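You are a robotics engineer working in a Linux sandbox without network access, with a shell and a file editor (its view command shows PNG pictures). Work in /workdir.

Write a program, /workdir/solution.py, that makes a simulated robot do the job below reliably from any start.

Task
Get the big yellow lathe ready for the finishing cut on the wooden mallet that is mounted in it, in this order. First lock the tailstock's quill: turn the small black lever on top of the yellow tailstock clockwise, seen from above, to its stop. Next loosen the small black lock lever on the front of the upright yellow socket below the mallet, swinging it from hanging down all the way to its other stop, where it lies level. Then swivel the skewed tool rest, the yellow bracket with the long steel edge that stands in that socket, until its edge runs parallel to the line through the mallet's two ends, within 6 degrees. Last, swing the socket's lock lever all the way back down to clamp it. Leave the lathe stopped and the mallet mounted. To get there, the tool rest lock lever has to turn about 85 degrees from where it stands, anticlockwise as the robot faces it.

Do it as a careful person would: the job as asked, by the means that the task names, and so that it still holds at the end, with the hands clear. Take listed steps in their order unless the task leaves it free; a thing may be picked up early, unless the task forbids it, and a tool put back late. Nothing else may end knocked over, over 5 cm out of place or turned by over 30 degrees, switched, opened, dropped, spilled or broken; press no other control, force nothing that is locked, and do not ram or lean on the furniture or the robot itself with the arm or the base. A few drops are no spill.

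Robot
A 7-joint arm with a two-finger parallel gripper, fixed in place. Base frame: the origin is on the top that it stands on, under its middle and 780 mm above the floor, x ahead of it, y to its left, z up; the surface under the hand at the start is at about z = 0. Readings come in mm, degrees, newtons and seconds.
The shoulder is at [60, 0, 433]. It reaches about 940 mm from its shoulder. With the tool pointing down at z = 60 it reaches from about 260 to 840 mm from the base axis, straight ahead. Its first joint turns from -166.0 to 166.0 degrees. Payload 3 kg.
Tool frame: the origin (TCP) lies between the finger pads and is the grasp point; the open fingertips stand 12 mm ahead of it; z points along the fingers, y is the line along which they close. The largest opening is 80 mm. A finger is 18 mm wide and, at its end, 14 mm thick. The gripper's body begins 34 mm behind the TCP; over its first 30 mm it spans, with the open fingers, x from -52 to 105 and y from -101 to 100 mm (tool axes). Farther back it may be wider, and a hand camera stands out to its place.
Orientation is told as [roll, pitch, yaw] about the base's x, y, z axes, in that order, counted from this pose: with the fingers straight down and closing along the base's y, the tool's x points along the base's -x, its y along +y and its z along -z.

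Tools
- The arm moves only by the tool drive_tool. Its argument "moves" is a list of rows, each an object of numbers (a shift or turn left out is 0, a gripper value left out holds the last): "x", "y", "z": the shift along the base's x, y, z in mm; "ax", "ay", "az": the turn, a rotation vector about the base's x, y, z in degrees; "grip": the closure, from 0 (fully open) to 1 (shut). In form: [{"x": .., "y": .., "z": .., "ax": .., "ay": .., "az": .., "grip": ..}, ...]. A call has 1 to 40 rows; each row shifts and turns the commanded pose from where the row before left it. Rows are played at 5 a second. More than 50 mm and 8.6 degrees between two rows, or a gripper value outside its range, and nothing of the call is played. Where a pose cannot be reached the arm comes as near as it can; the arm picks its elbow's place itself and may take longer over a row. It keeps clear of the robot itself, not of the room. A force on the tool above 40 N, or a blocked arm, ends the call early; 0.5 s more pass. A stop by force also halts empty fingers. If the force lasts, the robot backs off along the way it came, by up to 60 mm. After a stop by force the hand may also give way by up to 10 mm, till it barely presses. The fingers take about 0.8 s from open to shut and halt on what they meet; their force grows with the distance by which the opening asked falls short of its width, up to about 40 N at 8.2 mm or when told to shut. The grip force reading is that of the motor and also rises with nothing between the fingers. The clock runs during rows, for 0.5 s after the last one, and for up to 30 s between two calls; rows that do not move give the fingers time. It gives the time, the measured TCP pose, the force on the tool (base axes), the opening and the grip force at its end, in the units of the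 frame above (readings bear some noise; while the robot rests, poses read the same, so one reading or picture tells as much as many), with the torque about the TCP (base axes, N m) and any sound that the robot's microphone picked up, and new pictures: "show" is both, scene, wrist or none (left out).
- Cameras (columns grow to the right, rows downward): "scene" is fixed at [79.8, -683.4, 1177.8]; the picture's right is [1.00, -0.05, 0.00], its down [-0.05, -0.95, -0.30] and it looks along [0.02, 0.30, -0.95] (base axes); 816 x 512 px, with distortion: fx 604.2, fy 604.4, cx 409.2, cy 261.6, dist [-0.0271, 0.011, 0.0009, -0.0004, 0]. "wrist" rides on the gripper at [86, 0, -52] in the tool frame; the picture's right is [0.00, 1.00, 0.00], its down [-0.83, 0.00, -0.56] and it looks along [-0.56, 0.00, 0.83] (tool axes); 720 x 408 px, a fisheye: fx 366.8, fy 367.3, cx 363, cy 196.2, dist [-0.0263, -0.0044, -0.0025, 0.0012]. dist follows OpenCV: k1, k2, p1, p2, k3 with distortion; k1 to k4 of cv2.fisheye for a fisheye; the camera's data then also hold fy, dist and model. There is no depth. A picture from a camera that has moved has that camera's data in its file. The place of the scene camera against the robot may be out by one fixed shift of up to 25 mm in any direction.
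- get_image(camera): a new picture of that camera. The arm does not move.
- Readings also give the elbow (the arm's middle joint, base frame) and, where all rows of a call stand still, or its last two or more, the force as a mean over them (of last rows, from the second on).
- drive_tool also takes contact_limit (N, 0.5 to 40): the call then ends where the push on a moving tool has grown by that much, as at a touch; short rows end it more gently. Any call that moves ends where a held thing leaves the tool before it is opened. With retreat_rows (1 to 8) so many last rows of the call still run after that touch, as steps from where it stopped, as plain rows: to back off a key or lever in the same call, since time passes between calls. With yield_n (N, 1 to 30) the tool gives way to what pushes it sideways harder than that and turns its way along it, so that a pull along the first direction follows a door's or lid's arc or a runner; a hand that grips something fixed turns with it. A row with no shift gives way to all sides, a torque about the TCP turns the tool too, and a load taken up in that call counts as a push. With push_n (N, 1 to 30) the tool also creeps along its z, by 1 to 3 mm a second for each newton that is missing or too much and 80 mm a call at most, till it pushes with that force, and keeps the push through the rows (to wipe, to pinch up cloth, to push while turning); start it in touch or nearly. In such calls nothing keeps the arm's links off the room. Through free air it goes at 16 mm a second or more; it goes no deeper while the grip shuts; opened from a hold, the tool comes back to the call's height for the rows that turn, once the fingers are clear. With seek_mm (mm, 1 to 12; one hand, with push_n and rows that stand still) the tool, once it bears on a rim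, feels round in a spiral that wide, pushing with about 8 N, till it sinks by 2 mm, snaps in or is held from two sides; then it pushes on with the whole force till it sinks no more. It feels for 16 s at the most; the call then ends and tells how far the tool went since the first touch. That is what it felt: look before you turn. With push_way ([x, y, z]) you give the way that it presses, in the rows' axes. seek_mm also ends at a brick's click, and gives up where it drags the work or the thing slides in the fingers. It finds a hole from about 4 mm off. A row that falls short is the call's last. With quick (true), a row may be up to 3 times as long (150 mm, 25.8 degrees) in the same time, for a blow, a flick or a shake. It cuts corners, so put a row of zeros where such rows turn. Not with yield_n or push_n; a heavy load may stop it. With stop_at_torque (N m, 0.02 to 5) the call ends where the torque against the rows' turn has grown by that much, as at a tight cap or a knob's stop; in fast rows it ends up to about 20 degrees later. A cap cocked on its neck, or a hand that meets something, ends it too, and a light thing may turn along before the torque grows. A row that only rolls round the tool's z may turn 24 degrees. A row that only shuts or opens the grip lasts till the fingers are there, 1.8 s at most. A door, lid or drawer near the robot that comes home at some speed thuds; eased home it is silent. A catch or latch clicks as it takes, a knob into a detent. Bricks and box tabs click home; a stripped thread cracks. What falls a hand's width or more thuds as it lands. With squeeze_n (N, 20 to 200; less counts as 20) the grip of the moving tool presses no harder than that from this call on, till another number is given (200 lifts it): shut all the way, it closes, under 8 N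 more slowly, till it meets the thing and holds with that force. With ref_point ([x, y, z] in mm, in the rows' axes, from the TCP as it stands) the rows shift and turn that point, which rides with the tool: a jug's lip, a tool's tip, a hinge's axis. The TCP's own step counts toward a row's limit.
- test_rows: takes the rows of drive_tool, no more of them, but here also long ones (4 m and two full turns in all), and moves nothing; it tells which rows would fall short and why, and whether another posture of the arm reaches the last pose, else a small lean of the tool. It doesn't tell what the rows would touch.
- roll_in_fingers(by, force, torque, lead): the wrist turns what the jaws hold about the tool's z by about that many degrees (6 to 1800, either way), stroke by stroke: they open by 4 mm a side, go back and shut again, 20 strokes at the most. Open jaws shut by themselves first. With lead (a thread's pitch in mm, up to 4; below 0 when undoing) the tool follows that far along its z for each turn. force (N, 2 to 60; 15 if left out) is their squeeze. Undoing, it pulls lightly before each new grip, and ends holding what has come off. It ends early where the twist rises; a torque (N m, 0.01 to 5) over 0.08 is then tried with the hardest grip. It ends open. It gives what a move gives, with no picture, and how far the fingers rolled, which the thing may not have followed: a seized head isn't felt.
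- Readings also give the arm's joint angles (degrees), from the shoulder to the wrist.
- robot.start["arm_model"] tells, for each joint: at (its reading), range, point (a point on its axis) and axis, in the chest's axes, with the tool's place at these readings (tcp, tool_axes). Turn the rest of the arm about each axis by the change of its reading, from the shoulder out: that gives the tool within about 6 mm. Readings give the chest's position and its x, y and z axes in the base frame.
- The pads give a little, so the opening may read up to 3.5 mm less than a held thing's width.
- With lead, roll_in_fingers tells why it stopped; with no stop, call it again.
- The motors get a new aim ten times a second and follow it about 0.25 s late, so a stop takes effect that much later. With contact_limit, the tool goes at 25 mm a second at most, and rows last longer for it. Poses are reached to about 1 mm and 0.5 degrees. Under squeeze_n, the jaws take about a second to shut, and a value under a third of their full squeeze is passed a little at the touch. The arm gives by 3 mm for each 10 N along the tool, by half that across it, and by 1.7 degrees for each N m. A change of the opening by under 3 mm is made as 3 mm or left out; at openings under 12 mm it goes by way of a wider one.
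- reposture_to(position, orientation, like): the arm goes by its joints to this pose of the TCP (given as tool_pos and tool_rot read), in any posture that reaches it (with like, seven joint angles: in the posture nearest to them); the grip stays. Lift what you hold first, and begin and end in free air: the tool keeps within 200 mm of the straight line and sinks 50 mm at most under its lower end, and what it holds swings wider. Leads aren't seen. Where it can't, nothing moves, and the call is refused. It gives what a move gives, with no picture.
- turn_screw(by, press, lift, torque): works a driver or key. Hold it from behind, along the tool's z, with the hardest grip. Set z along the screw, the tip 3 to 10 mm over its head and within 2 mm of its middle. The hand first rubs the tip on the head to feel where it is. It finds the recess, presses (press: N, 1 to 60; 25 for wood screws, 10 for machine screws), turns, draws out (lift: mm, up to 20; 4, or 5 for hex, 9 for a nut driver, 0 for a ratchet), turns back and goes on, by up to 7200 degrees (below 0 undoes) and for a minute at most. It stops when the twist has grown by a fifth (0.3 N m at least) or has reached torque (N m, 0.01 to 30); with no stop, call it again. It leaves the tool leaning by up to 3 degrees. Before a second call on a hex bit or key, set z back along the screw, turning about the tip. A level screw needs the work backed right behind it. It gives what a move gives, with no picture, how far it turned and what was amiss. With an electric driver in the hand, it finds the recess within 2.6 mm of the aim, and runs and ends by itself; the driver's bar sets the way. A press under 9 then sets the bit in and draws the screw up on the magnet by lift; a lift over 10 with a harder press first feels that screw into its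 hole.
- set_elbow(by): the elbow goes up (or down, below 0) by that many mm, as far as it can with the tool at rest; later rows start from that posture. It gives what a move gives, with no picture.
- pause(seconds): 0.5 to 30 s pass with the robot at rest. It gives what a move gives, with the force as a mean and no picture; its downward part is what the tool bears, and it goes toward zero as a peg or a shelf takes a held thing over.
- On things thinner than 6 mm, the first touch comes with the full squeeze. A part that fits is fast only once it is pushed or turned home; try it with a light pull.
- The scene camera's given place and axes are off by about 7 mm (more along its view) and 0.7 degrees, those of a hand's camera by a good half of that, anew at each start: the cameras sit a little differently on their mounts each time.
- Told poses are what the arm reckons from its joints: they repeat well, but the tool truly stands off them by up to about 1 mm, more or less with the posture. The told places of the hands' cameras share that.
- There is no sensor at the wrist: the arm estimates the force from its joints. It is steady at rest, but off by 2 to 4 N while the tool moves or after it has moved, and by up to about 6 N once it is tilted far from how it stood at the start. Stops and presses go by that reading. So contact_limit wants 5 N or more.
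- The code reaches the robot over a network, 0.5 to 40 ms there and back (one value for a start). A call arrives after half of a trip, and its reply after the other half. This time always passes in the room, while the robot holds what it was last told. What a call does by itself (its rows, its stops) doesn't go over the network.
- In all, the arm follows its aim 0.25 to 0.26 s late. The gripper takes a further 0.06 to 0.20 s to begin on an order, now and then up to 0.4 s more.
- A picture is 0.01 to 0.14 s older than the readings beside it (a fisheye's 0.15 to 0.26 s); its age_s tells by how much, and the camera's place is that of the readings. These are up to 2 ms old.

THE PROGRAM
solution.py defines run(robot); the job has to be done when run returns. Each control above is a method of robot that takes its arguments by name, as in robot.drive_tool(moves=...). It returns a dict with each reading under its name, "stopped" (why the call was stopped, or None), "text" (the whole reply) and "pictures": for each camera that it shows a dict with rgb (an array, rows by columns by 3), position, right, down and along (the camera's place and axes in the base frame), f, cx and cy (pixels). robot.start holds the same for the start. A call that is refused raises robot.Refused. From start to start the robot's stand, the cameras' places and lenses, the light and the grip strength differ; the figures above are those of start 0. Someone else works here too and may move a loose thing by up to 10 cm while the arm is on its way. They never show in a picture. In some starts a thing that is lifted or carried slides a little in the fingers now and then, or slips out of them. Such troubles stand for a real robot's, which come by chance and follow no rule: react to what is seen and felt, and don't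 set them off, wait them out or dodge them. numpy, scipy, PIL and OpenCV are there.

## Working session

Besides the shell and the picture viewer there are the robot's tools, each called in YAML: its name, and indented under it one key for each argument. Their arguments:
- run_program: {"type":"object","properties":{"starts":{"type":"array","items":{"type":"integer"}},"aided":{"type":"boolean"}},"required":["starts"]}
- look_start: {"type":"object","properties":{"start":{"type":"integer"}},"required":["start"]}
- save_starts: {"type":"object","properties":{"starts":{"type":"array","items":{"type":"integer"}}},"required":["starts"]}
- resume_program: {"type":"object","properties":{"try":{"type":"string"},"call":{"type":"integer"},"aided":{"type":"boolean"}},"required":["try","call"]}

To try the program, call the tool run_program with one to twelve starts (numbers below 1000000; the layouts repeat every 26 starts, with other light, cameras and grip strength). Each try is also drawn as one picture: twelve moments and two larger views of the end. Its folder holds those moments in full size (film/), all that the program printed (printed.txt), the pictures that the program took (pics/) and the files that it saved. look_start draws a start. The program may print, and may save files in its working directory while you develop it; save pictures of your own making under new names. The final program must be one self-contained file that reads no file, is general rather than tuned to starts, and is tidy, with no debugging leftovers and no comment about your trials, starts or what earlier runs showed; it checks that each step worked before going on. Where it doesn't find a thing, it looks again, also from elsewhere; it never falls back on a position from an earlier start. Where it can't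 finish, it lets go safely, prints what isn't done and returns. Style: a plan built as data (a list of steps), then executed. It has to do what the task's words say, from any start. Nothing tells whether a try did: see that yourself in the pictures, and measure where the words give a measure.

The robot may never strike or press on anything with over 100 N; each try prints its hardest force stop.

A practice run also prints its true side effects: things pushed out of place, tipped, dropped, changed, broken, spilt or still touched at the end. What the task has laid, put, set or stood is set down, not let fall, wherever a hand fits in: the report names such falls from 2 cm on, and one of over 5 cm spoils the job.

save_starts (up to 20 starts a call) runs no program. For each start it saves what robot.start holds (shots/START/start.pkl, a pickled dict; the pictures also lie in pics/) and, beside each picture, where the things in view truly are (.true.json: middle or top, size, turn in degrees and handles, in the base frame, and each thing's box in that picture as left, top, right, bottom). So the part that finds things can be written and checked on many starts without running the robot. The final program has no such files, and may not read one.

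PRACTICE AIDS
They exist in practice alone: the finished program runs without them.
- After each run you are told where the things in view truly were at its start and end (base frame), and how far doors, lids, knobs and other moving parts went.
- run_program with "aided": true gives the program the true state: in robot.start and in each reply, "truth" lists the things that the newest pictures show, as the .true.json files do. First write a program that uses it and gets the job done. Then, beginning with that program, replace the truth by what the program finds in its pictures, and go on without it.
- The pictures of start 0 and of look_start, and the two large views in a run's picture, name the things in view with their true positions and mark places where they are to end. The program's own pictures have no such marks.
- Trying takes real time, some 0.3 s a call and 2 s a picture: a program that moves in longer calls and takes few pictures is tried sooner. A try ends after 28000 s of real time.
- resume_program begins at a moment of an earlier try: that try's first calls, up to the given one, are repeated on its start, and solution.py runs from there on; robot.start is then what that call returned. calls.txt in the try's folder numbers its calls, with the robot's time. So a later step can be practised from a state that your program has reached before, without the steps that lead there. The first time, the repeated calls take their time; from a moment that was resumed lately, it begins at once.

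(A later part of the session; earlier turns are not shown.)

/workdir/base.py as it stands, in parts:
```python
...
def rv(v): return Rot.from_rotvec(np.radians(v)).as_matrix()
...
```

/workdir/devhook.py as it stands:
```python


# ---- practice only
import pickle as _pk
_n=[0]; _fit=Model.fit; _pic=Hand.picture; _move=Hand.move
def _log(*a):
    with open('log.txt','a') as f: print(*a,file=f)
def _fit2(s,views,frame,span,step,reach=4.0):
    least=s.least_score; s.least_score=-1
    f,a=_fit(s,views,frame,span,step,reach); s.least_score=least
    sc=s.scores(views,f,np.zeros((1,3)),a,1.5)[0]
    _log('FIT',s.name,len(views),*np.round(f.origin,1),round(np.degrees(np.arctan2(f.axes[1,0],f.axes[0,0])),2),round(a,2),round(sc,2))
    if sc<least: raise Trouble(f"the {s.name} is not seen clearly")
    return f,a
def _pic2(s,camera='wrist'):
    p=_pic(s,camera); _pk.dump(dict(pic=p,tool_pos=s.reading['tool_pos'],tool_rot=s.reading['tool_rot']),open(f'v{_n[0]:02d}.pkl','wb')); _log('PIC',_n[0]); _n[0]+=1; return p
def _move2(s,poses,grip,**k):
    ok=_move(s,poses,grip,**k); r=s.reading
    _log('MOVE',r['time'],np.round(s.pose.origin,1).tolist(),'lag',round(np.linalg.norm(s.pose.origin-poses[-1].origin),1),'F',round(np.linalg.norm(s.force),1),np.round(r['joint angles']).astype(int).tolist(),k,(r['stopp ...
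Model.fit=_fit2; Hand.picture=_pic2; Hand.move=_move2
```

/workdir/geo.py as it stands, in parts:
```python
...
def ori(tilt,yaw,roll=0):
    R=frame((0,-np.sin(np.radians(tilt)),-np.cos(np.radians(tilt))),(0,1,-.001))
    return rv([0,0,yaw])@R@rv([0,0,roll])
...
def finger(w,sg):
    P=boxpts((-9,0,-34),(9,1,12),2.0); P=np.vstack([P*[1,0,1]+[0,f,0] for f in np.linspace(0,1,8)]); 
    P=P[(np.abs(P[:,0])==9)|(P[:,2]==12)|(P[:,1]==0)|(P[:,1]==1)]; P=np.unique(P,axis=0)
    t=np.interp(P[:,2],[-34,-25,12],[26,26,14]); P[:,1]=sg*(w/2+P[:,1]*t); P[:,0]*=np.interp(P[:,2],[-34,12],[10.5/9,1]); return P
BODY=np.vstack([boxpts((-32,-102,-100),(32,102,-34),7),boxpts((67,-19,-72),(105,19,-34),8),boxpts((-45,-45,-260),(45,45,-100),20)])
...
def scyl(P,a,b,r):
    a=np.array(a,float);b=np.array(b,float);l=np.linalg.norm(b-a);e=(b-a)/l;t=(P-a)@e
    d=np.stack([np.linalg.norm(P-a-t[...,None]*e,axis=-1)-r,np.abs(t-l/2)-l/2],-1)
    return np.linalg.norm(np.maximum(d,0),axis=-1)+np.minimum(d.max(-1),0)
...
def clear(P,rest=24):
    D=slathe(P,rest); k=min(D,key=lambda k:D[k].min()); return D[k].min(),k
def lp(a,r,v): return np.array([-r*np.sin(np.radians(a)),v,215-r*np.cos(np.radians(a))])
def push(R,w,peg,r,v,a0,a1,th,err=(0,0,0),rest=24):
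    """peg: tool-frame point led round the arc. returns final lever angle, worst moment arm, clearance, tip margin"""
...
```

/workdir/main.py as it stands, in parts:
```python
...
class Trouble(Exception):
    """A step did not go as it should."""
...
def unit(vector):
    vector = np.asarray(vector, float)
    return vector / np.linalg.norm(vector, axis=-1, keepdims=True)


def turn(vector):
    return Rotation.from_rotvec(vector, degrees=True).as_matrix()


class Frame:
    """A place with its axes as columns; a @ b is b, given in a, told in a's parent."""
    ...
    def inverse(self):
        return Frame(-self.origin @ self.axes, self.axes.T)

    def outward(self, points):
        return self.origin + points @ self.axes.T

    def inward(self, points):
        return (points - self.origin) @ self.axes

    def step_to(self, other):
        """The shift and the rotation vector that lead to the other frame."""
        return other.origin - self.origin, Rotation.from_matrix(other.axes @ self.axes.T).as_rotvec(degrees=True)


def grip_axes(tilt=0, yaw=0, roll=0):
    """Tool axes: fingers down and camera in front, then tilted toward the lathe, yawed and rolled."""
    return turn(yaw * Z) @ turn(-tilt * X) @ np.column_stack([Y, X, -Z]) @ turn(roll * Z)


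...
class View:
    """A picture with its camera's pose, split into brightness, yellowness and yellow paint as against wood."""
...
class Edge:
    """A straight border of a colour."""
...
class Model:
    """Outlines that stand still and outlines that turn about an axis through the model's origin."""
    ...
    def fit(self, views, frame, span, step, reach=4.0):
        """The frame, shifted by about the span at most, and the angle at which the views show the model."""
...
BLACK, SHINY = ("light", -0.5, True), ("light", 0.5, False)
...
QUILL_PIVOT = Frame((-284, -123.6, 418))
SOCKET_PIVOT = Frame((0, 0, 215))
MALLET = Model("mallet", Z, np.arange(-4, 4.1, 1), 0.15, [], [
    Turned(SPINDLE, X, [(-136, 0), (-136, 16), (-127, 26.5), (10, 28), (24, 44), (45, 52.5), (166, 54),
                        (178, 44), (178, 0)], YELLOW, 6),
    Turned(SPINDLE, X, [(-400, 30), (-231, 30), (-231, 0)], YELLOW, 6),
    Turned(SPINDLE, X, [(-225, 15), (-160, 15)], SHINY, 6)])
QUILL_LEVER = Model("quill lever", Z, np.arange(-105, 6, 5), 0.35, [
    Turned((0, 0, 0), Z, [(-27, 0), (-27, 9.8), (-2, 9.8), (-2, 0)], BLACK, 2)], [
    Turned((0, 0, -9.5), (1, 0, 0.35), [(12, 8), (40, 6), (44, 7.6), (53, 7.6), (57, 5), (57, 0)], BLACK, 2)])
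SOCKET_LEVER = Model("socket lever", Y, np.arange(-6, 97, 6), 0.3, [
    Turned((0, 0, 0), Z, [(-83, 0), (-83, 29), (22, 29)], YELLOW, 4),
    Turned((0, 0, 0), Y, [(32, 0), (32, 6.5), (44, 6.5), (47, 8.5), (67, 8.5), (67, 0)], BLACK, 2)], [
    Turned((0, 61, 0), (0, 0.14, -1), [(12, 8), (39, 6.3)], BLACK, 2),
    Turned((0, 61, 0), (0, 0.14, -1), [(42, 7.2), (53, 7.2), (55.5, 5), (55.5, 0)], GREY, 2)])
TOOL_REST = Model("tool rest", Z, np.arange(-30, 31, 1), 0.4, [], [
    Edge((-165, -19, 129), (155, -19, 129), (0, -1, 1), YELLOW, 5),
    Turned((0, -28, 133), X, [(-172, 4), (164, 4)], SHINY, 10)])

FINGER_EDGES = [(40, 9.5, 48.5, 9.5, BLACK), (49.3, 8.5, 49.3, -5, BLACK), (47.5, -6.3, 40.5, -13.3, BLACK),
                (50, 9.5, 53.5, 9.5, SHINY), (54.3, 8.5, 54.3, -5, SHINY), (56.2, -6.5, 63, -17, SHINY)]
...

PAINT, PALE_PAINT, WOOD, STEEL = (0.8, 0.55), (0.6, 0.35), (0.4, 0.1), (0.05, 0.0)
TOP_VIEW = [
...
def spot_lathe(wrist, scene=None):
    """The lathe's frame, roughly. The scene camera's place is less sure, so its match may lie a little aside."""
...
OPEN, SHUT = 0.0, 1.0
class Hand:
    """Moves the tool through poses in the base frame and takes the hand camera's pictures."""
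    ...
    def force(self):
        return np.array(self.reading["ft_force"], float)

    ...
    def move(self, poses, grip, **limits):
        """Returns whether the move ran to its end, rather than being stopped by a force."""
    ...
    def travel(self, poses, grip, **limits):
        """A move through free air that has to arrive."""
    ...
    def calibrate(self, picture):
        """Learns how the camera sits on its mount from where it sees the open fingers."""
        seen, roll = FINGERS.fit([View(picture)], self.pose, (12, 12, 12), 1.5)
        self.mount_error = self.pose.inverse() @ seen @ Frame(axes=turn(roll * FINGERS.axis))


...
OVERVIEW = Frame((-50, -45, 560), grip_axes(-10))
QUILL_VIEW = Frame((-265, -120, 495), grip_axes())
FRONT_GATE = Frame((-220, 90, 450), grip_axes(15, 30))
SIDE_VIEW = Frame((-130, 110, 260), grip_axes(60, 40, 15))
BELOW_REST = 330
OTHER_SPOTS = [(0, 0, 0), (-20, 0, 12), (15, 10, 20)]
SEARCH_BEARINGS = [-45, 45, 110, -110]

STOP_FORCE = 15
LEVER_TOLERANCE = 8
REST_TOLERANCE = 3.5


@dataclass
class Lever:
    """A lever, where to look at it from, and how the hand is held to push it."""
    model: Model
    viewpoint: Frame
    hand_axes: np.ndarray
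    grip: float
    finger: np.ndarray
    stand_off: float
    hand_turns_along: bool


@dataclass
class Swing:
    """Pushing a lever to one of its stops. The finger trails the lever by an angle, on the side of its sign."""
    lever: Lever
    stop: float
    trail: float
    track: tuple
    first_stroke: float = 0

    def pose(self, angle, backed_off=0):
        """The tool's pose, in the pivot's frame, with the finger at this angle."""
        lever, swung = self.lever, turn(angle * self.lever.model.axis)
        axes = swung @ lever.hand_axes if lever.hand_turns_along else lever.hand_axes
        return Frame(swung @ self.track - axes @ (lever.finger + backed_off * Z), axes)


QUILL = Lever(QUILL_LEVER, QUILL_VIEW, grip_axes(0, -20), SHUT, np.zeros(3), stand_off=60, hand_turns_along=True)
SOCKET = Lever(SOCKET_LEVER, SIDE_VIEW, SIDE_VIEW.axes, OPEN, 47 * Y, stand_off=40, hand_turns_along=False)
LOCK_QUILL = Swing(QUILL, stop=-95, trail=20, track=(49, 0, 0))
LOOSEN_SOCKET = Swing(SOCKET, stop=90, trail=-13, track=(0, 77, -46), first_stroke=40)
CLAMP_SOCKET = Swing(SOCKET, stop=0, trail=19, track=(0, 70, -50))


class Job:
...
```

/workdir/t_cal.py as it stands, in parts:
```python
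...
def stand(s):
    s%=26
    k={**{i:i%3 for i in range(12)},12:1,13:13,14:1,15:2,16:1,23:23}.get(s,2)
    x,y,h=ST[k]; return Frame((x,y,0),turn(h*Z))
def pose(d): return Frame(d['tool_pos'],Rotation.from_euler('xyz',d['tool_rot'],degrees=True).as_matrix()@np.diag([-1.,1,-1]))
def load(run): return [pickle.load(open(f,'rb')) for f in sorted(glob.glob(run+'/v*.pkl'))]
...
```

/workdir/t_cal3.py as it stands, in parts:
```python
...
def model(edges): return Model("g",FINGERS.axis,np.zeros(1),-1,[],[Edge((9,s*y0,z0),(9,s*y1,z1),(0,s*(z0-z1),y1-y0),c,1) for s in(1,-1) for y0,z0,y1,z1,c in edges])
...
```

```bash
cd /workdir; python3 - <<'E'
s=open('main.py').read()
a=s.index('FINGER_EDGES ='); b=s.index('PAINT, PALE_PAINT')
s=s[:a]+'''PAD_EDGES = [(40, 9.5, 48.5, 9.5), (49.3, 8.5, 49.3, -5), (47.5, -6.3, 40.5, -13.3)]
FINGERS = Model("open gripper", unit((-0.56, 0, 0.83)), np.zeros(1), 0.5, [], [
    Edge((9, side * y0, z0), (9, side * y1, z1), (0, side * (z0 - z1), y1 - y0), BLACK, 1)
    for side in (1, -1) for y0, z0, y1, z1 in PAD_EDGES])

'''+s[b:]
open('main.py','w').write(s)
E
cat > t_cal4.py <<'E'
from t_cal import *
import main
def views(run):
    s=int(run.split('start')[1]); L=stand(s); D=load(run); d=D[0]; P=pose(d)
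    seen,roll=FINGERS.fit([View(d['pic'])],P,(12,12,12),1.5)
    me=P.inverse()@seen@Frame(axes=turn(roll*FINGERS.axis))
    V=[]
    for d in D:
        P=pose(d); z=P.origin[2]
        V.append(('side' if z<330 else 'quill' if z<530 else 'over',View(d['pic'],P@me.inverse()@P.inverse())))
    return L,V
if __name__=='__main__':
  for run in sorted(glob.glob(sys.argv[1] if sys.argv[1:] else 'runs/01[68]_start*')):
    L,V=views(run); first=lambda k:[v for n,v in V if n==k][0]
    ov=first('over'); f,h=MALLET.fit([ov],spot_lathe(ov),(21,15,0),3); La=f@Frame(axes=turn(h*Z))
    q,a=QUILL_LEVER.fit([ov,first('quill')],La@QUILL_PIVOT,(12,12,9),3)
    so,b=SOCKET_LEVER.fit([ov,first('side')],La@SOCKET_PIVOT,(12,12,9),3)
    ov2=[v for n,v in V if n=='over'][1]
    m,hm=MALLET.fit([ov2],La,(6,6,0),3); r,e=TOOL_REST.fit([ov2],so,(0,6,0),2)
    hd=L.step_to(La)[1][2]
    print(run[9:],'mal',L.inward(La.origin),round(hd,2),'q',L.inward(q.origin)-QUILL_PIVOT.origin,round(a,1),'s',L.inward(so.origin)-SOCKET_PIVOT.origin,round(b,1),'mal2',L.inward(m.origin),round(hm+hd,2),'rest',L.inward(r.origin)[1].round(1),round(e+hd,1))
E
python3 t_cal4.py
```

```text
start1 mal [-3.2 -3.4  0. ] -0.44 q [-1.2  1.7  2.5] -14.3 s [-2.9  0.3 -0.2] -3.2 mal2 [-5.5  1.5  0. ] 0.56 rest -1.0 18.7
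start13 mal [-0.3 -6.3  0. ] -0.4 q [ 0.8 -1.1 -0.3] -14.2 s [ 0.7 -1.1  1.2] -3.2 mal2 [-0.2 -0.2  0. ] 0.48 rest -1.7 19.0
start23 mal [-2.7 -2.4  0. ] -0.13 q [-0.3  0.4  0.1] -14.0 s [-1.8  1.1 -1.1] -4.6 mal2 [-2.3  2.7  0. ] 0.86 rest -0.5 19.1
start26 mal [-2.7 -3.1  0. ] 0.23 q [ 0.8 -0.4  1.3] -14.1 s [-1.5  1.9  0.4] -3.3 mal2 [-3.6  2.1  0. ] 1.15 rest -0.1 19.4
start27 mal [-2.  -4.4  0. ] -0.45 q [-0.3  0.9  0.9] -14.1 s [-1.   0.3 -0.5] -3.3 mal2 [-2.   0.9  0. ] 0.43 rest -1.1 18.9
start28 mal [-1.8 -2.7  0. ] -0.23 q [-1.1  0.1 -0.5] -14.2 s [-2.3  1.4  0.1] -4.0 mal2 [-3.3  2.6  0. ] 0.84 rest -0.0 19.1
start39 mal [-0.2 -5.6  0. ] -0.29 q [ 0.3 -1.1 -1.2] -14.2 s [-0.1 -1.9 -1.6] -0.7 mal2 [-1.5  0.1  0. ] 0.54 rest -2.7 18.9
start49 mal [-2.8 -3.   0. ] -0.36 q [-0.7  0.8  0.9] -14.0 s [-2.1  0.1 -0.1] -0.6 mal2 [-3.7  2.1  0. ] 0.62 rest -1.1 18.8
```

```bash
cd /workdir; grep -n "5[0-2]\.[0-9] s" runs/018_start49/calls.txt; cat > ex7.py <<'E'
def run(robot):
    hand=Hand(robot); np.set_printoptions(precision=1,suppress=True,linewidth=200)
    pivot=Frame((392.1,-49.9,215.0),turn(89.53*Z)); sw=LOOSEN_SOCKET
    hand.aim=pivot@sw.pose(-1.26-13+40)
    def tr(): return [t['now'] for t in hand.reading['truth'] if t['name'] in('tool rest lock lever',)]
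    for i,a in enumerate(np.arange(29,70,3.5)):
        hand.move([pivot@sw.pose(a)],OPEN,contact_limit=35)
        r=robot.get_image(camera='wrist'); hand.reading={**hand.reading,'truth':r['truth']}
        if i in(0,4,6,8): pickle.dump(dict(pic=r['pictures']['wrist']),open(f'w{i}.pkl','wb'))
        print(a,tr(),hand.force@pivot.axes,np.round(hand.reading['moment']@pivot.axes,2).tolist(),(hand.pose.origin-(pivot@sw.pose(a)).origin)@pivot.axes,hand.reading['stopped'] or '')
    hand.move([pivot@sw.pose(55),pivot@sw.pose(55,40)],OPEN)
import pickle
E
cat main.py ex7.py > solution.py
```

```text
40:40 50.0 s drive_tool
41:41 51.1 s drive_tool
42:42 52.8 s drive_tool
```

```bash
cd /workdir; sed -i 's/^def run(robot):$/def run(robot):/' solution.py; tail -14 solution.py | head -3
```

```text
            return
    print(f"Done: quill locked, tool rest clamped {abs(job.skew):.1f} degrees off the mallet's axis.")
def run(robot):
```

resume_program:
  try: "runs/018_start49"
  call: 41
  aided: true

```text
start 49: the program ran to its end; ended at 61 s after 25 calls; force stops 0; side effects: none; picture: runs/019_start49/film.png
truly, at the start (base frame, mm): quill lock lever middle [519.0, -320.0, 410.0], turned to 80.0 degrees (shut 0.0, open 90.0); tool rest lock lever middle [334.0, -48.0, 201.0], turned to 0.0 degrees (shut 0.0, open 90.0); tool rest middle [403.0, -41.0, 318.0], turned to 19.7 degrees (shut -25.0, open 25.0); tailstock quill middle [500.0, -294.0, 350.0], slid to -0.2 (shut -40.0, open 40.0); live centre middle [500.0, -209.0, 350.0], turned to -0.0 degrees (shut 0.0, open 360.0); tailstock door middle [450.0, -345.0, 292.0], turned to -0.0 degrees (shut 0.0, open 100.0); tailstock hand wheel middle [503.0, -500.0, 348.0], turned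 to -14.1 degrees (shut -3600.0, open 3600.0); mallet blank middle [504.0, -26.0, 349.0], turned 88.0 degrees; tailstock middle [495.0, -374.0, 203.0], slid to 0.0 (shut -160.0, open 200.0); tool rest post middle [392.0, -48.0, 213.0], slid to 0.0 (shut -24.0, open 25.0)
truly, at the end (base frame, mm): quill lock lever middle [528.0, -333.0, 410.0], turned to 0.0 degrees (shut 0.0, open 90.0); tool rest lock lever middle [333.0, -62.0, 214.0], turned to 87.3 degrees (shut 0.0, open 90.0); tool rest middle [403.0, -42.0, 317.0], turned to 14.7 degrees (shut -25.0, open 25.0); banjo lock lever middle [322.0, -138.0, 115.0], turned to -0.0 degrees (shut 0.0, open 50.0); tool rest post middle [392.0, -48.0, 212.0], slid to -1.4 (shut -24.0, open 25.0); tool rest banjo middle [464.0, -52.0, 131.0], slid to 1.1 (shut -30.0, open 70.0); roughing gouge middle [226.0, -180.0, 20.0], turned 91.0 degrees; banjo clamp block middle [491.0, -53.0, 84.0], slid to -2.4 (shut -170.0, open 130.0); live centre middle [500.0, -209.0, 350.0], turned to -0.1 degrees (shut 0.0, open 360.0); tailstock door middle [450.0, -345.0, 292.0], turned to -0.0 degrees (shut 0.0, open 100.0); tailstock quill middle [500.0, -294.0, 350.0], slid to -0.2 (shut -40.0, open 40.0); tailstock middle [495.0, -374.0, 203.0], slid to 0.1 (shut -160.0, open 200.0); mallet blank middle [500.0, -26.0, 350.0], turned 10.0 degrees; tailstock lock lever middle [398.0, -487.0, 155.0], turned to -0.0 degrees (shut 0.0, open 55.0); spindle gouge middle [161.0, -371.0, 16.0], turned 88.0 degrees; outside calipers middle [-5.0, -286.0, 1.0], turned -90.0 degrees
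truly, parts that move: quill lock lever turns from 0 (shut) to 90 (open) degrees: 80 at the start, -0 to 80 on the way, 0 at the end; tool rest lock lever turns from 0 (shut) to 90 (open) degrees: 0 at the start, 0 to 87.3 on the way, 87.3 at the end; tool rest turns from -25 (shut) to 25 (open) degrees: 19.7 at the start, 14.7 to 19.7 on the way, 14.7 at the end; tailstock quill slides from -40 (shut) to 40 (open) mm: -0.2 at the start, -0.2 to -0.2 on the way, -0.2 at the end; live centre turns from 0 (shut) to 360 (open) degrees: -0 at the start, -0.1 to -0 on the way, -0.1 at the end; tailstock door turns from 0 (shut) to 100 (open) degrees: -0 at the start, -0 to -0 on the way, -0 at the end; tailstock hand wheel turns from -3600 (shut) to 3600 (open) degrees: -14.1 at the start, -14.1 to -14.1 on the way, -14.1 at the end; tailstock slides from -160 (shut) to 200 (open) mm: 0 at the start, 0 to 0.1 on the way, 0.1 at the end
29.0 [45.7] [12.9  2.4  5.3] [0.34, 0.08, 0.18] [5.6 0.8 2.6] 
32.5 [48.7] [14.   3.9  5.3] [0.18, 0.13, 0.14] [6.5 1.1 2.3] 
36.0 [51.8] [14.1  6.8  3.2] [-0.1, -0.08, 0.18] [7.1 0.8 2. ] 
39.5 [56.0] [17.6  4.2  4.5] [0.21, 0.17, 0.27] [7.6 1.1 2.7] 
43.0 [58.6] [19.1  6.4  4.2] [0.13, 0.13, 0.29] [8.2 1.3 2.2] 
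46.5 [62.1] [20.5  6.   4.5] [0.18, 0.32, 0.12] [8.5 1.1 1.5] 
50.0 [66.2] [19.7  6.9  3.2] [0.07, 0.18, 0.14] [8.9 1.3 1.8] 
53.5 [74.2] [ 1.4 -0.2 -3.8] [-0.13, 0.03, 0.09] [1.9 0.6 0.6] 
57.0 [77.2] [ 3.2  1.2 -6.8] [-0.23, 0.03, 0.26] [1.7 0.4 0.3] 
60.5 [79.9] [ 2.7  0.4 -5.8] [-0.17, 0.04, 0.42] [ 2.   0.4 -0.1] 
64.0 [83.4] [ 2.5 -0.5 -7. ] [-0.1, 0.04, 0.2] [1.5 0.4 0.2] 
67.5 [87.2] [ 0.6  0.7 -5.9] [-0.02, 0.19, 0.42] [ 0.3 -0.2  0.4]
```

```bash
cd /workdir; cat > t_con.py <<'E'
from geo import *
R=ori(60,40,15); F=np.vstack([finger(80,1),finger(80,-1)])
def smooth(P,th):
    Q=(P-[0,0,215])@rv([0,th,0]); return scyl(Q,(0,60,0),(0,69.5,-59),7.5),Q
def sim(peg,r,v,a0,a1,th,err=(0,0,0),verbose=True,rest=24):
    sg=np.sign(a1-a0); out=[]
    for a in np.arange(a0,a1,4*sg):
        p=lp(a,r,v)-R@peg+err; Fw=F@R.T+p; d,Q=smooth(Fw,th); t=False
        while d.min()<0 and -.5<th<90.5: th+=sg*.5; d,Q=smooth(Fw,th); t=True
        if t:
            j=d.argmin(); B=BODY@R.T+p
            out.append((a,th,-Q[j,2],*F[j],Q[j,1],clear(np.vstack([B,Fw]),rest)[0]))
        if not -.5<th<90.5: break
    return np.array(out)
if __name__=='__main__':
    print('tool axes',np.round(R.T,2).tolist())
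    print(sim(np.array([0,47,0]),46,77,-30,110,0)[::2])
    print(sim(np.array([0,47,0]),50,70,126,-20,90)[::2])
E
python3 t_con.py
```

```text
tool axes [[-0.11, 0.54, -0.84], [0.82, 0.52, 0.22], [0.56, -0.66, -0.5]]
[[-14.    2.5  36.   -9.5  40.   -4.   70.9   9.5]
 [ -6.   12.   37.   -9.5  40.   -4.   70.9  12.8]
 [  2.   22.   37.5  -9.6  40.   -6.   72.2  13.4]
 [ 10.   31.   39.   -9.6  40.   -6.   72.2  14. ]
 [ 18.   40.5  40.5  -9.6  40.   -6.   72.2  15.5]
 [ 26.   49.   42.2  -9.6  40.   -6.   72.2  17.8]
 [ 34.   57.   44.3  -9.7  40.   -8.   73.5  19.3]
 [ 42.   65.   46.2  -9.7  40.   -8.   73.5  20.5]
 [ 50.   73.   48.   -9.7  40.   -8.   73.5  22.5]
 [ 58.   80.   49.8  -9.7  40.   -8.   73.5  23.2]
 [ 66.   87.   51.5  -9.7  40.   -8.   73.5  22.9]]
[[114.   88.   43.9   9.   42.   12.   64.3  25.7]
 [106.   80.   42.6   9.   46.   12.   66.3  26.9]
 [ 98.   71.5  42.8   9.   48.   12.   67.4  27.4]
 [ 90.   63.   43.1   9.   50.   12.   68.4  27. ]
 [ 82.   54.5  42.    9.   54.   12.   70.5  26.6]
 [ 74.   46.   44.2   9.   54.   12.   70.5  24.8]
 [ 66.   38.   46.5   9.   54.   12.   70.5  21.5]
 [ 58.   30.5  48.9   9.   54.   12.   70.5  18.2]
 [ 50.   23.   51.1   9.   54.   12.   70.5  15.1]
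 [ 42.   16.   53.3   9.   54.   12.   70.5  12.8]
 [ 34.    9.5  53.7   7.   54.   12.   69.4  11.7]
 [ 26.    2.5  52.3   3.   54.   12.   67.3  11.3]]
```

```bash
cd /workdir; cat > t_con2.py <<'E'
from t_con import *
import itertools
def show(peg,r,v,a0,a1,th,rest):
    o=sim(np.array(peg),r,v,a0,a1,th,rest=rest)
    print(peg,r,v,'trail',np.round((o[:,0]-o[:,1])[[0,len(o)//2,-1]]),'rad',np.round(o[::3,2]),'tipz',o[:,5].min(),o[:,5].max(),'clear',o[:,7].min().round(1),'end',o[-1,1])
    worst=[]
    for e in [(3,0,0),(-3,0,0),(0,3,0),(0,-3,0),(0,0,3),(0,0,-3)]:
        o=sim(np.array(peg),r,v,a0,a1,th,e,rest=rest); worst.append(f'{o[:,2].min():.0f}-{o[:,2].max():.0f}/{o[:,7].min():.0f}/{o[-1,1]:.0f}')
    print('    ',*worst, push(R,80,np.array(peg),r,v,a0,a1,th,rest=rest))
for peg,r,v in [((-9.6,40,-6),35,71),((-9.6,40,-6),34,71),((-9.6,38,-6),35,70),((-9.6,38,-4),34,69)]:
    show(peg,r,v,-34,110,0,24)
for peg,r,v in [((9,54,12),49,70),((9,52,12),49,69),((9,50,12),48,68),((9,50,12),49,66),((9,50,10),49,67)]:
    show(peg,r,v,126,-20,90,0)
E
python3 t_con2.py
```

```text
(-9.6, 40, -6) 35 71 trail [-9. -9. -8.] rad [35. 35. 35. 35. 35. 35. 35. 35.] tipz -6.0 -6.0 clear 7.3 end 90.5
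     30-35/4/90 34-38/8/90 31-37/6/90 32-37/4/90 32-34/7/90 34-38/7/90 {'th': np.int64(91), 'a': np.int64(86), 'c0': np.float64(12.6), 'arm': 22, 'tip': (16, 18), 'cl': (np.float64(-0.0), 'hub'), 'cl52': (np.float64(-0.7), 'hub')}
(-9.6, 40, -6) 34 71 trail [-9. -9. -8.] rad [35. 34. 34. 34. 34. 34. 34. 34.] tipz -6.0 -4.0 clear 6.5 end 90.5
     29-35/3/90 33-37/8/90 30-37/5/90 31-36/4/90 31-33/6/90 33-37/6/90 {'th': np.int64(91), 'a': np.int64(86), 'c0': np.float64(12.2), 'arm': 21, 'tip': (16, 18), 'cl': (np.float64(0.5), 'hub'), 'cl52': (np.float64(-0.7), 'hub')}
(-9.6, 38, -6) 35 70 trail [-6. -7. -8.] rad [34. 34. 34. 33. 33. 33. 33. 32.] tipz -6.0 -4.0 clear 5.8 end 90.5
     29-35/4/90 34-36/8/90 30-38/5/90 32-35/5/90 31-32/5/90 32-37/5/90 {'th': np.int64(91), 'a': np.int64(86), 'c0': np.float64(13.9), 'arm': 19, 'tip': (14, 18), 'cl': (np.float64(-0.6), 'hub'), 'cl52': (np.float64(-0.7), 'hub')}
(-9.6, 38, -4) 34 69 trail [-8. -9. -8.] rad [33. 33. 32. 32. 32. 32. 33. 32.] tipz -6.0 -4.0 clear 5.2 end 90.5
     29-34/3/90 33-36/8/90 29-36/5/90 30-34/4/90 30-31/5/90 32-36/6/90 {'th': np.int64(91), 'a': np.int64(82), 'c0': np.float64(13.0), 'arm': 23, 'tip': (16, 16), 'cl': (np.float64(0.1), 'hub'), 'cl52': (np.float64(-0.3), 'hub')}
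(9, 54, 12) 49 70 trail [10.  8.  6.] rad [53. 52. 48. 48. 48. 48. 48. 42.] tipz 12.0 12.0 clear 12.9 end -0.5
     39-52/13/-0 40-56/13/-0 33-58/16/-0 47-50/10/-0 35-54/14/-0 43-54/12/-0 {'th': np.int64(-1), 'a': np.int64(6), 'c0': np.float64(18.5), 'arm': 43, 'tip': (0, 0), 'cl': (np.float64(12.9), 'blever'), 'cl52': (np.float64(10.7), 'rest')}
(9, 52, 12) 49 69 trail [10. 10. 10.] rad [53. 50. 48. 47. 47. 47. 47. 39.] tipz 12.0 12.0 clear 13.3 end -0.5
     38-50/14/-0 40-55/13/-0 32-56/16/-0 44-50/11/-0 35-54/14/-0 42-53/12/-0 {'th': np.int64(-1), 'a': np.int64(10), 'c0': np.float64(18.9), 'arm': 22, 'tip': (0, 0), 'cl': (np.float64(13.3), 'blever'), 'cl52': (np.float64(9.8), 'rest')}
(9, 50, 12) 48 68 trail [10. 10. 14.] rad [51. 49. 46. 44. 44. 45. 44. 36.] tipz 12.0 12.0 clear 14.4 end -0.5
     35-48/14/-0 36-54/14/-0 31-54/16/-0 42-47/12/-0 31-51/13/-0 39-50/13/-0 {'th': np.int64(-1), 'a': np.int64(10), 'c0': np.float64(18.7), 'arm': 28, 'tip': (0, 4), 'cl': (np.float64(14.1), 'blever'), 'cl52': (np.float64(9.4), 'rest')}
(9, 50, 12) 49 66 trail [ 9. 11. 10.] rad [50. 47. 45. 45. 45. 46. 46. 42.] tipz 12.0 12.0 clear 11.9 end -0.5
     41-47/12/-0 42-51/12/-0 35-53/15/-0 45-47/9/-0 37-49/12/-0 45-50/11/-0 {'th': np.int64(-1), 'a': np.int64(10), 'c0': np.float64(19.7), 'arm': 43, 'tip': (0, 0), 'cl': (np.float64(11.9), 'blever'), 'cl52': (np.float64(9.0), 'rest')}
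(9, 50, 10) 49 67 trail [10. 13. 14.] rad [47. 46. 44. 45. 45. 46. 47. 43.] tipz 12.0 12.0 clear 11.4 end -0.5
     41-46/12/-0 43-50/11/-0 37-50/14/-0 44-48/9/-0 40-47/13/-0 44-50/10/-0 {'th': np.int64(-1), 'a': np.int64(14), 'c0': np.float64(18.7), 'arm': 38, 'tip': (0, 0), 'cl': (np.float64(11.4), 'blever'), 'cl52': (np.float64(9.7), 'rest')}
```

```bash
cd /workdir; cat > t_con3.py <<'E'
from t_con import *
def show(peg,r,v,a0,a1,th,rest):
    peg=np.array(peg); o=sim(peg,r,v,a0,a1,th,rest=rest)
    print(tuple(peg),r,v,'trail',np.round((o[:,0]-o[:,1])[[0,len(o)//2,-1]]),'rad',np.round(o[::3,2]),'tipz',o[:,5].min(),o[:,5].max(),'end',o[-1,1])
    p=push(R,80,peg,r,v,a0,a1,th,rest=rest); print('    ',{k:(tuple(map(str,x)) if isinstance(x,tuple) else float(x)) for k,x in p.items()})
    worst=[]
    for e in [(4,0,0),(-4,0,0),(0,4,0),(0,-4,0),(0,0,4),(0,0,-4)]:
        o=sim(peg,r,v,a0,a1,th,e,rest=rest); p=push(R,80,peg,r,v,a0,a1,th,e,rest=rest); worst.append(f'{o[:,2].min():.0f}-{o[:,2].max():.0f}/{p["cl"][0]:.0f}{p["cl"][1][:3]}/{p["th"]:.0f}/a{p["arm"]}')
    print('    ',*worst)
show((0,47,0),46,77,-30,28,0,24)
for peg,r,v in [((-9.6,40,-4),35,71),((-9.6,40,-2),35,71),((-7,42,0),37,72)]:
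    show(peg,r,v,-28,42,0,24)
for peg,r,v in [((-9.6,40,-6),49,73),((-9.6,40,-3),49,73),((-9.6,40,-6),48,73)]:
    show(peg,r,v,18,110,44,19)
show((9,54,12),49,68,118,-20,90,0)
show((9,54,12),50,68,118,-20,90,0)
show((0,47,0),50,70,126,-20,90,0)
E
python3 t_con3.py
```

```text
(np.int64(0), np.int64(47), np.int64(0)) 46 77 trail [-16. -20. -23.] rad [36. 37. 39. 41.] tipz -6.0 -4.0 end 49.0
     {'th': 49.0, 'a': 26.0, 'c0': 9.5, 'arm': 4.0, 'tip': ('12', '20'), 'cl': ('2.9', 'banjo'), 'cl52': ('0.5', 'hub')}
     37-40/0ban/43/a22 35-45/5hub/53/a9 40-43/3ban/43/a7 33-42/0hub/56/a23 33-39/4hub/51/a23 40-45/2ban/46/a25
(np.float64(-9.6), np.float64(40.0), np.float64(-4.0)) 35 71 trail [-9. -9. -8.] rad [35. 35. 35. 35. 35.] tipz -4.0 -4.0 end 48.5
     {'th': 47.0, 'a': 40.0, 'c0': 9.9, 'arm': 22.0, 'tip': ('14', '16'), 'cl': ('2.7', 'banjo'), 'cl52': ('0.6', 'hub')}
     32-35/0ban/41/a18 34-38/5hub/52/a23 35-38/3ban/40/a23 32-35/0hub/55/a20 31-32/4hub/51/a17 38-39/2ban/44/a27
(np.float64(-9.6), np.float64(40.0), np.float64(-2.0)) 35 71 trail [-9. -8. -8.] rad [35. 35. 35. 35. 35.] tipz -2.0 -2.0 end 48.5
     {'th': 47.0, 'a': 40.0, 'c0': 9.9, 'arm': 22.0, 'tip': ('12', '14'), 'cl': ('4.0', 'banjo'), 'cl52': ('2.3', 'hub')}
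     32-35/2ban/41/a18 34-38/7hub/52/a23 35-38/4ban/39/a21 32-35/2hub/55/a20 31-32/6hub/51/a17 38-39/3ban/44/a27
(np.int64(-7), np.int64(42), np.int64(0)) 37 72 trail [-12. -14. -14.] rad [35. 34. 35. 35. 36.] tipz -4.0 0.0 end 54.5
     {'th': 53.0, 'a': 40.0, 'c0': 8.7, 'arm': 22.0, 'tip': ('12', '14'), 'cl': ('5.6', 'hub'), 'cl52': ('3.5', 'hub')}
     34-35/3ban/48/a20 33-40/8hub/57/a21 36-37/6ban/46/a25 31-37/2hub/60/a20 31-34/6hub/58/a18 37-39/5ban/49/a21
(np.float64(-9.6), np.float64(40.0), np.float64(-6.0)) 49 73 trail [-6. -6. -4.] rad [49. 49. 49. 49. 48.] tipz -8.0 -4.0 end 90.5
     {'th': 91.0, 'a': 86.0, 'c0': 10.7, 'arm': 28.0, 'tip': ('16', '20'), 'cl': ('3.8', 'blever'), 'cl52': ('10.1', 'hub')}
     44-46/4ble/91/a30 51-54/4ble/91/a33 45-49/2ble/91/a27 48-52/4lev/91/a30 46-48/8ble/91/a30 49-52/0ble/91/a32
(np.float64(-9.6), np.float64(40.0), np.float64(-3.0)) 49 73 trail [-6. -6. -4.] rad [49. 49. 49. 49. 48.] tipz -4.0 -2.0 end 90.5
     {'th': 91.0, 'a': 86.0, 'c0': 10.8, 'arm': 33.0, 'tip': ('14', '16'), 'cl': ('4.5', 'blever'), 'cl52': ('12.8', 'lever')}
     44-46/4ble/91/a26 51-54/4ble/91/a29 44-49/3ble/91/a29 48-52/6ble/91/a28 46-49/8ble/91/a27 48-52/1ble/91/a28
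(np.float64(-9.6), np.float64(40.0), np.float64(-6.0)) 48 73 trail [-6. -6. -4.] rad [48. 48. 48. 48. 47.] tipz -6.0 -4.0 end 90.5
     {'th': 91.0, 'a': 86.0, 'c0': 10.5, 'arm': 27.0, 'tip': ('16', '20'), 'cl': ('4.7', 'blever'), 'cl52': ('10.2', 'hub')}
     43-45/4lev/91/a28 50-53/5ble/91/a31 44-48/3ble/91/a29 47-51/4lev/91/a28 45-47/8ble/91/a30 48-51/1ble/91/a30
(np.int64(9), np.int64(54), np.int64(12)) 49 68 trail [10.  9.  6.] rad [52. 48. 48. 48. 48. 48. 48. 47.] tipz 12.0 12.0 end -0.5
     {'th': -1.0, 'a': 6.0, 'c0': 13.7, 'arm': 42.0, 'tip': ('0', '0'), 'cl': ('11.1', 'blever'), 'cl52': ('11.8', 'rest')}
     42-48/12ble/-1/a41 46-54/11ble/-1/a22 35-56/15ble/-1/a18 47-49/8ble/-1/a42 38-52/12hub/-1/a43 49-52/10ble/-1/a43
(np.int64(9), np.int64(54), np.int64(12)) 50 68 trail [10.  9.  6.] rad [53. 49. 49. 49. 49. 49. 49. 48.] tipz 12.0 12.0 end -0.5
     {'th': -1.0, 'a': 6.0, 'c0': 14.2, 'arm': 41.0, 'tip': ('0', '0'), 'cl': ('10.7', 'blever'), 'cl52': ('12.0', 'rest')}
     43-49/11ble/-1/a42 47-55/11ble/-1/a42 36-57/14ble/-1/a32 48-50/7ble/-1/a43 40-53/13ble/-1/a29 50-53/9ble/-1/a43
(np.int64(0), np.int64(47), np.int64(0)) 50 70 trail [26. 28. 22.] rad [44. 43. 43. 43. 47. 50. 53. 53.] tipz 12.0 12.0 end -0.5
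     {'th': -1.0, 'a': 22.0, 'c0': 7.2, 'arm': 37.0, 'tip': ('0', '2'), 'cl': ('11.3', 'blever'), 'cl52': ('13.9', 'rest')}
     38-50/12ble/-1/a21 45-57/11ble/-1/a42 42-50/14ble/-1/a36 38-58/7ble/-1/a12 41-50/12ble/-1/a37 41-58/11ble/-1/a36
```

```bash
cd /workdir; cat > t_con4.py <<'E'
exec(open('t_con3.py').read().split('show((0,47,0),46')[0].replace('print(tuple(peg)','print(peg'))
for peg,r,v in [((-7,42,0),36,72),((-7,42,2),36,72),((-9,40,0),34,71),((-9,40,1),34,70)]:
    show(peg,r,v,-30,50,0,24)
for peg,r,v in [((-9,40,-3),49,73),((-9,40,-2),49,73)]:
    show(peg,r,v,28,110,52,19)
E
python3 t_con4.py
```

```text
[-7 42  0] 36 72 trail [-12. -14. -14.] rad [34. 33. 34. 34. 35.] tipz -4.0 0.0 end 60.5
     {'th': 59.0, 'a': 46.0, 'c0': 9.4, 'arm': 21.0, 'tip': ('12', '14'), 'cl': ('5.5', 'hub'), 'cl52': ('3.9', 'hub')}
     33-34/3hub/54/a19 32-39/7hub/63/a21 35-36/6ban/52/a24 30-37/2hub/67/a18 29-33/6hub/64/a17 37-39/5ban/55/a21
[-7 42  2] 36 72 trail [-12. -14. -14.] rad [34. 33. 34. 35. 35.] tipz -2.0 2.0 end 60.5
     {'th': 59.0, 'a': 46.0, 'c0': 9.4, 'arm': 21.0, 'tip': ('10', '12'), 'cl': ('7.2', 'hub'), 'cl52': ('5.9', 'hub')}
     33-34/5hub/54/a19 33-39/9hub/63/a21 35-36/8ban/52/a24 30-37/4hub/66/a18 30-33/8hub/64/a17 37-39/6ban/55/a21
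[-9 40  0] 34 71 trail [ -9. -10. -10.] rad [33. 33. 33. 33. 33.] tipz 0.0 0.0 end 55.5
     {'th': 54.0, 'a': 46.0, 'c0': 10.4, 'arm': 22.0, 'tip': ('10', '12'), 'cl': ('6.2', 'banjo'), 'cl52': ('4.6', 'hub')}
     31-34/4hub/48/a17 33-37/8hub/58/a22 33-37/6ban/46/a21 30-34/3hub/62/a19 29-31/7hub/59/a17 36-37/4ban/50/a26
[-9 40  1] 34 70 trail [-10. -11. -12.] rad [33. 33. 33. 33. 33.] tipz -2.0 0.0 end 57.5
     {'th': 56.0, 'a': 46.0, 'c0': 9.8, 'arm': 22.0, 'tip': ('10', '12'), 'cl': ('6.4', 'hub'), 'cl52': ('5.0', 'hub')}
     31-33/4hub/51/a19 32-37/8hub/60/a19 33-36/7ban/48/a23 29-34/3hub/64/a19 29-31/7hub/61/a17 36-37/5ban/51/a19
[-9 40 -3] 49 73 trail [-8. -8. -6.] rad [48. 49. 49. 49.] tipz -4.0 -4.0 end 90.5
     {'th': 91.0, 'a': 84.0, 'c0': 9.2, 'arm': 34.0, 'tip': ('16', '16'), 'cl': ('8.2', 'blever'), 'cl52': ('14.2', 'lever')}
     44-45/7lev/91/a28 52-54/8ble/91/a30 45-48/7ble/91/a30 48-52/7lev/91/a28 46-48/11lev/91/a29 49-51/5ble/91/a29
[-9 40 -2] 49 73 trail [-8. -8. -6.] rad [49. 49. 49. 49.] tipz -4.0 -2.0 end 90.5
     {'th': 91.0, 'a': 84.0, 'c0': 9.2, 'arm': 31.0, 'tip': ('14', '16'), 'cl': ('8.4', 'blever'), 'cl52': ('15.2', 'lever')}
     45-45/8lev/91/a25 51-53/8ble/91/a30 46-48/7ble/91/a27 48-52/8lev/91/a30 46-48/12ble/91/a25 49-51/5ble/91/a33
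```

```bash
cd /workdir; cp main.py main_v2.py; python3 - <<'E'
s=open('main.py').read()
s=s.replace('import itertools\n','import itertools\nfrom contextlib import contextmanager\n')
a=s.index('STOP_FORCE = 15')
s=s[:a]+'''STOP_FORCE = 15
REST_AIM, REST_TOLERANCE = 2.5, 4.5


@dataclass
class Lever:
    """A lever, where to look at it from, and how the hand is held to push it."""
    model: Model
    viewpoint: Frame
    hand_axes: np.ndarray
    grip: float
    stand_off: float
    hand_turns_along: bool


@dataclass
class Swing:
    """Pushing a lever to a goal angle with a point of a finger (tool axes), led round the pivot on a track.

    The track is that point's place at angle 0. It trails the lever by an angle, on the side of that angle's sign.
    """
    lever: Lever
    goal: float
    tolerance: float
    finger: tuple
    track: tuple
    trail: float

    @property
    def way(self):
        return -np.sign(self.trail)

    def pose(self, angle, backed_off=0):
        """The tool's pose, in the pivot's frame, that touches the lever when it stands at this angle."""
        lever, swung = self.lever, turn((angle + self.trail) * self.lever.model.axis)
        axes = swung @ lever.hand_axes if lever.hand_turns_along else lever.hand_axes
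        return Frame(swung @ self.track - axes @ (self.finger + backed_off * Z), axes)


QUILL = Lever(QUILL_LEVER, QUILL_VIEW, grip_axes(0, -20), SHUT, stand_off=60, hand_turns_along=True)
SOCKET = Lever(SOCKET_LEVER, SIDE_VIEW, SIDE_VIEW.axes, OPEN, stand_off=40, hand_turns_along=False)

# A finger that slides outward along a lever snags on its knob, so each swing keeps to either the stem or the knob.
# The hanging socket lever ends too close to the banjo for a finger at its knob, so it is started by its stem.
LOCK_QUILL = Swing(QUILL, goal=-95, tolerance=6, finger=(0, 0, 0), track=(49, 0, 0), trail=20)
START_SOCKET = Swing(SOCKET, goal=62, tolerance=20, finger=(-7, 42, 2), track=(0, 72, -36), trail=-13)
LOOSEN_SOCKET = Swing(SOCKET, goal=90, tolerance=6, finger=(-9, 40, -2), track=(0, 73, -49), trail=-7)
CLAMP_SOCKET = Swing(SOCKET, goal=0, tolerance=6, finger=(9, 54, 12), track=(0, 68, -49), trail=9)


class Job:
    """What is known of the lathe so far, and the actions and checks that the plan is made of."""

    def __init__(self, robot):
        self.robot, self.hand = robot, Hand(robot)
        self.attempt = 0
        self.lathe = self.overview = self.skew = None
        self.pivots = {}

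    def go_to(self, pose, grip=OPEN):
        """Travels to a pose; the space under the tool rest is entered and left by way of the front."""
        low_now, low_then = self.hand.pose.origin[2] < BELOW_REST, pose.origin[2] < BELOW_REST
        way = [] if low_now == low_then else [SIDE_VIEW, FRONT_GATE] if low_now else [FRONT_GATE, SIDE_VIEW]
        self.hand.travel([self.lathe @ point for point in way] + [pose], grip)

    def look_from(self, viewpoint):
        """A new view; each further attempt at a step looks from a different spot."""
        self.go_to(self.lathe @ Frame(OTHER_SPOTS[self.attempt % len(OTHER_SPOTS)]) @ viewpoint)
        return self.hand.view(self.hand.picture())

    def find_lathe(self):
        pictures = self.robot.start["pictures"]
        if self.attempt:
            self.search_from(SEARCH_BEARINGS[self.attempt - 1])
            pictures = {camera: self.hand.picture(camera) for camera in ("wrist", "scene")}
        self.lathe = spot_lathe(View(pictures["wrist"]), View(pictures["scene"]))

    def search_from(self, bearing):
        """Swings the hand round the robot, high up and with the camera looking outward."""
        x, y, _ = self.hand.pose.origin
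        bearings = np.linspace(np.degrees(np.arctan2(y, x)), bearing, 6)
        self.hand.travel([Frame(axes=turn((b + 90) * Z)) @ Frame((0, -430, 620), grip_axes()) for b in bearings], OPEN)

    def confirm_lathe(self):
        self.go_to(self.lathe @ OVERVIEW)
        picture = self.hand.picture()
        self.hand.calibrate(picture)
        self.overview = self.hand.view(picture)
        frame, heading = MALLET.fit([self.overview], spot_lathe(self.overview), (21, 15, 0), 3)
        self.lathe = frame @ Frame(axes=turn(heading * Z))
        self.pivots = {QUILL_LEVER.name: self.lathe @ QUILL_PIVOT, SOCKET_LEVER.name: self.lathe @ SOCKET_PIVOT}

    def find_lever(self, lever):
        """Places the lever's pivot from the overview and a near view together."""
        name = lever.model.name
        views = [self.overview, self.look_from(lever.viewpoint)]
        self.pivots[name], _ = lever.model.fit(views, self.pivots[name], (12, 12, 9), 3)

    def read_lever(self, lever):
        _, angle = lever.model.fit([self.look_from(lever.viewpoint)], self.pivots[lever.model.name], (0, 0, 2), 2)
        return angle

    def check_lever(self, swing):
        miss = abs(self.read_lever(swing.lever) - swing.goal)
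        if miss > swing.tolerance:
            raise Trouble(f"the {swing.lever.model.name} is {miss:.0f} degrees from where it should be")

    @contextmanager
    def finger_behind(self, swing):
        """Puts the finger in behind the lever and gives its angle; afterwards backs it off and draws it out."""
        lever, hand = swing.lever, self.hand
        pivot, entry = self.pivots[lever.model.name], self.read_lever(lever) - 15 * swing.way
        self.go_to(pivot @ swing.pose(entry, lever.stand_off), lever.grip)
        try:
            hand.travel([pivot @ swing.pose(entry)], lever.grip, contact_limit=10)
            yield entry
        finally:
            angles = entry + swing.way * np.arange(10, 140)
            misses = [np.linalg.norm((pivot @ swing.pose(angle)).origin - hand.pose.origin) for angle in angles]
            clear = angles[np.argmin(misses)] - 10 * swing.way
            hand.move([pivot @ swing.pose(clear), pivot @ swing.pose(clear, lever.stand_off)], lever.grip)

    def sweep(self, swing, start, end, step, **limits):
        pivot = self.pivots[swing.lever.model.name]
        angles = np.linspace(start, end, int(abs(end - start) / step) + 2)[1:]
        if not self.hand.move([pivot @ swing.pose(angle) for angle in angles], swing.lever.grip, **limits):
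            raise Trouble(f"the {swing.lever.model.name} is blocked")

    def push_briskly(self, swing):
        """One quick stroke, so that the lock does not stay half gripping."""
        with self.finger_behind(swing) as angle:
            self.sweep(swing, angle, swing.goal, 20)

    def push_to_stop(self, swing):
        """Sweeps to near the stop, then goes on in short steps until the finger stalls and the lever pushes back."""
        hand = self.hand
        with self.finger_behind(swing) as angle:
            idle_force, near_stop = hand.force, swing.goal - 6 * swing.way
            self.sweep(swing, angle, near_stop, 8, contact_limit=25)
            for angle in near_stop + 3 * swing.way * np.arange(10):
                aim, place = hand.aim.origin, hand.pose.origin
                self.sweep(swing, angle, angle + 3 * swing.way, 8, contact_limit=20)
                step = hand.aim.origin - aim
                stalled = (hand.pose.origin - place) @ step < 0.6 * step @ step
                if (idle_force - hand.force) @ unit(step) > (STOP_FORCE if stalled else 1.7 * STOP_FORCE):
                    return
            raise Trouble(f"the stop of the {swing.lever.model.name} was not felt")

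    def read_rest(self):
        """The angles of the rest's edge and of the mallet's axis, both taken from one picture."""
        view = self.look_from(OVERVIEW)
        _, mallet = MALLET.fit([view], self.lathe, (6, 6, 0), 3)
        _, edge = TOOL_REST.fit([view], self.pivots[SOCKET_LEVER.name], (0, 6, 0), 2)
        self.skew = edge - mallet
        return edge, mallet

    def square_rest(self):
        """Nudges the rest until it is parallel, each time making up for what the last nudge fell short by."""
        side = shortfall = 0
        for _ in range(3):
            edge, mallet = self.read_rest()
            if abs(self.skew) < REST_AIM:
                return
            shortfall, side = np.clip(shortfall + side * self.skew, -5, 5), np.sign(self.skew)
            self.nudge_rest(side, edge, mallet + side * (1 - shortfall))

    def nudge_rest(self, side, edge, goal):
        """With the shut fingers, pushes the end of the rest that sticks out toward the mallet."""
        def touching(angle, gap=0, lift=0):
            slope = np.radians(side * angle)
            front = 9 + (114 * np.sin(slope) - 13) / np.cos(slope)
            return self.pivots[SOCKET_LEVER.name] @ Frame((100 * side, front + gap, 130 + lift), grip_axes())

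        self.go_to(touching(edge, 20, 105), SHUT)
        try:
            self.hand.travel([touching(edge, 20)], SHUT, contact_limit=10)
            if not self.hand.move([touching(goal)], SHUT, contact_limit=12):
                raise Trouble("the tool rest does not swivel freely")
        finally:
            back = self.hand.pose @ Frame(15 * X)
            self.hand.move([back, back @ Frame(-120 * Z)], SHUT)

    def check_rest(self):
        self.read_rest()
        if abs(self.skew) > REST_TOLERANCE:
            raise Trouble(f"the tool rest is {abs(self.skew):.1f} degrees off parallel")

    def withdraw(self):
        if self.pivots:
            self.go_to(self.lathe @ OVERVIEW)


@dataclass
class Step:
    """Calls on the job, made in order; any that raises Trouble has the step tried again."""
    name: str
    calls: list[Callable]
    subject: tuple = ()
    attempts: int = 3


PLAN = [
    Step("find the lathe", [Job.find_lathe, Job.confirm_lathe], attempts=1 + len(SEARCH_BEARINGS)),
    Step("find the quill lever", [Job.find_lever], (QUILL,)),
    Step("lock the quill", [Job.push_to_stop, Job.check_lever], (LOCK_QUILL,)),
    Step("find the socket lever", [Job.find_lever], (SOCKET,)),
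    Step("start loosening the socket lever", [Job.push_briskly, Job.check_lever], (START_SOCKET,)),
    Step("swing the socket lever up to its stop", [Job.push_to_stop, Job.check_lever], (LOOSEN_SOCKET,)),
    Step("swivel the tool rest parallel to the mallet", [Job.square_rest, Job.check_rest]),
    Step("clamp the socket lever", [Job.push_to_stop, Job.check_lever], (CLAMP_SOCKET,)),
    Step("see that the tool rest stayed parallel", [Job.check_rest]),
]


def carry_out(job, step):
    for attempt in range(step.attempts):
        job.attempt = attempt
        try:
            for call in step.calls:
                call(job, *step.subject)
            return True
        except (Trouble, job.robot.Refused) as trouble:
            print(f"{step.name}: {trouble}")
    return False


def run(robot):
    job = Job(robot)
    for index, step in enumerate(PLAN):
        if not carry_out(job, step):
            print("Not done:", "; ".join(left.name for left in PLAN[index:]))
            carry_out(job, Step("withdraw the hand", [Job.withdraw]))
            return
    print(f"Done: quill locked, tool rest clamped {abs(job.skew):.1f} degrees off the mallet's axis.")
'''
open('main.py','w').write(s)
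E
python3 -c "import main"; cat main.py devhook.py > solution.py
```

```text
(no output)
```

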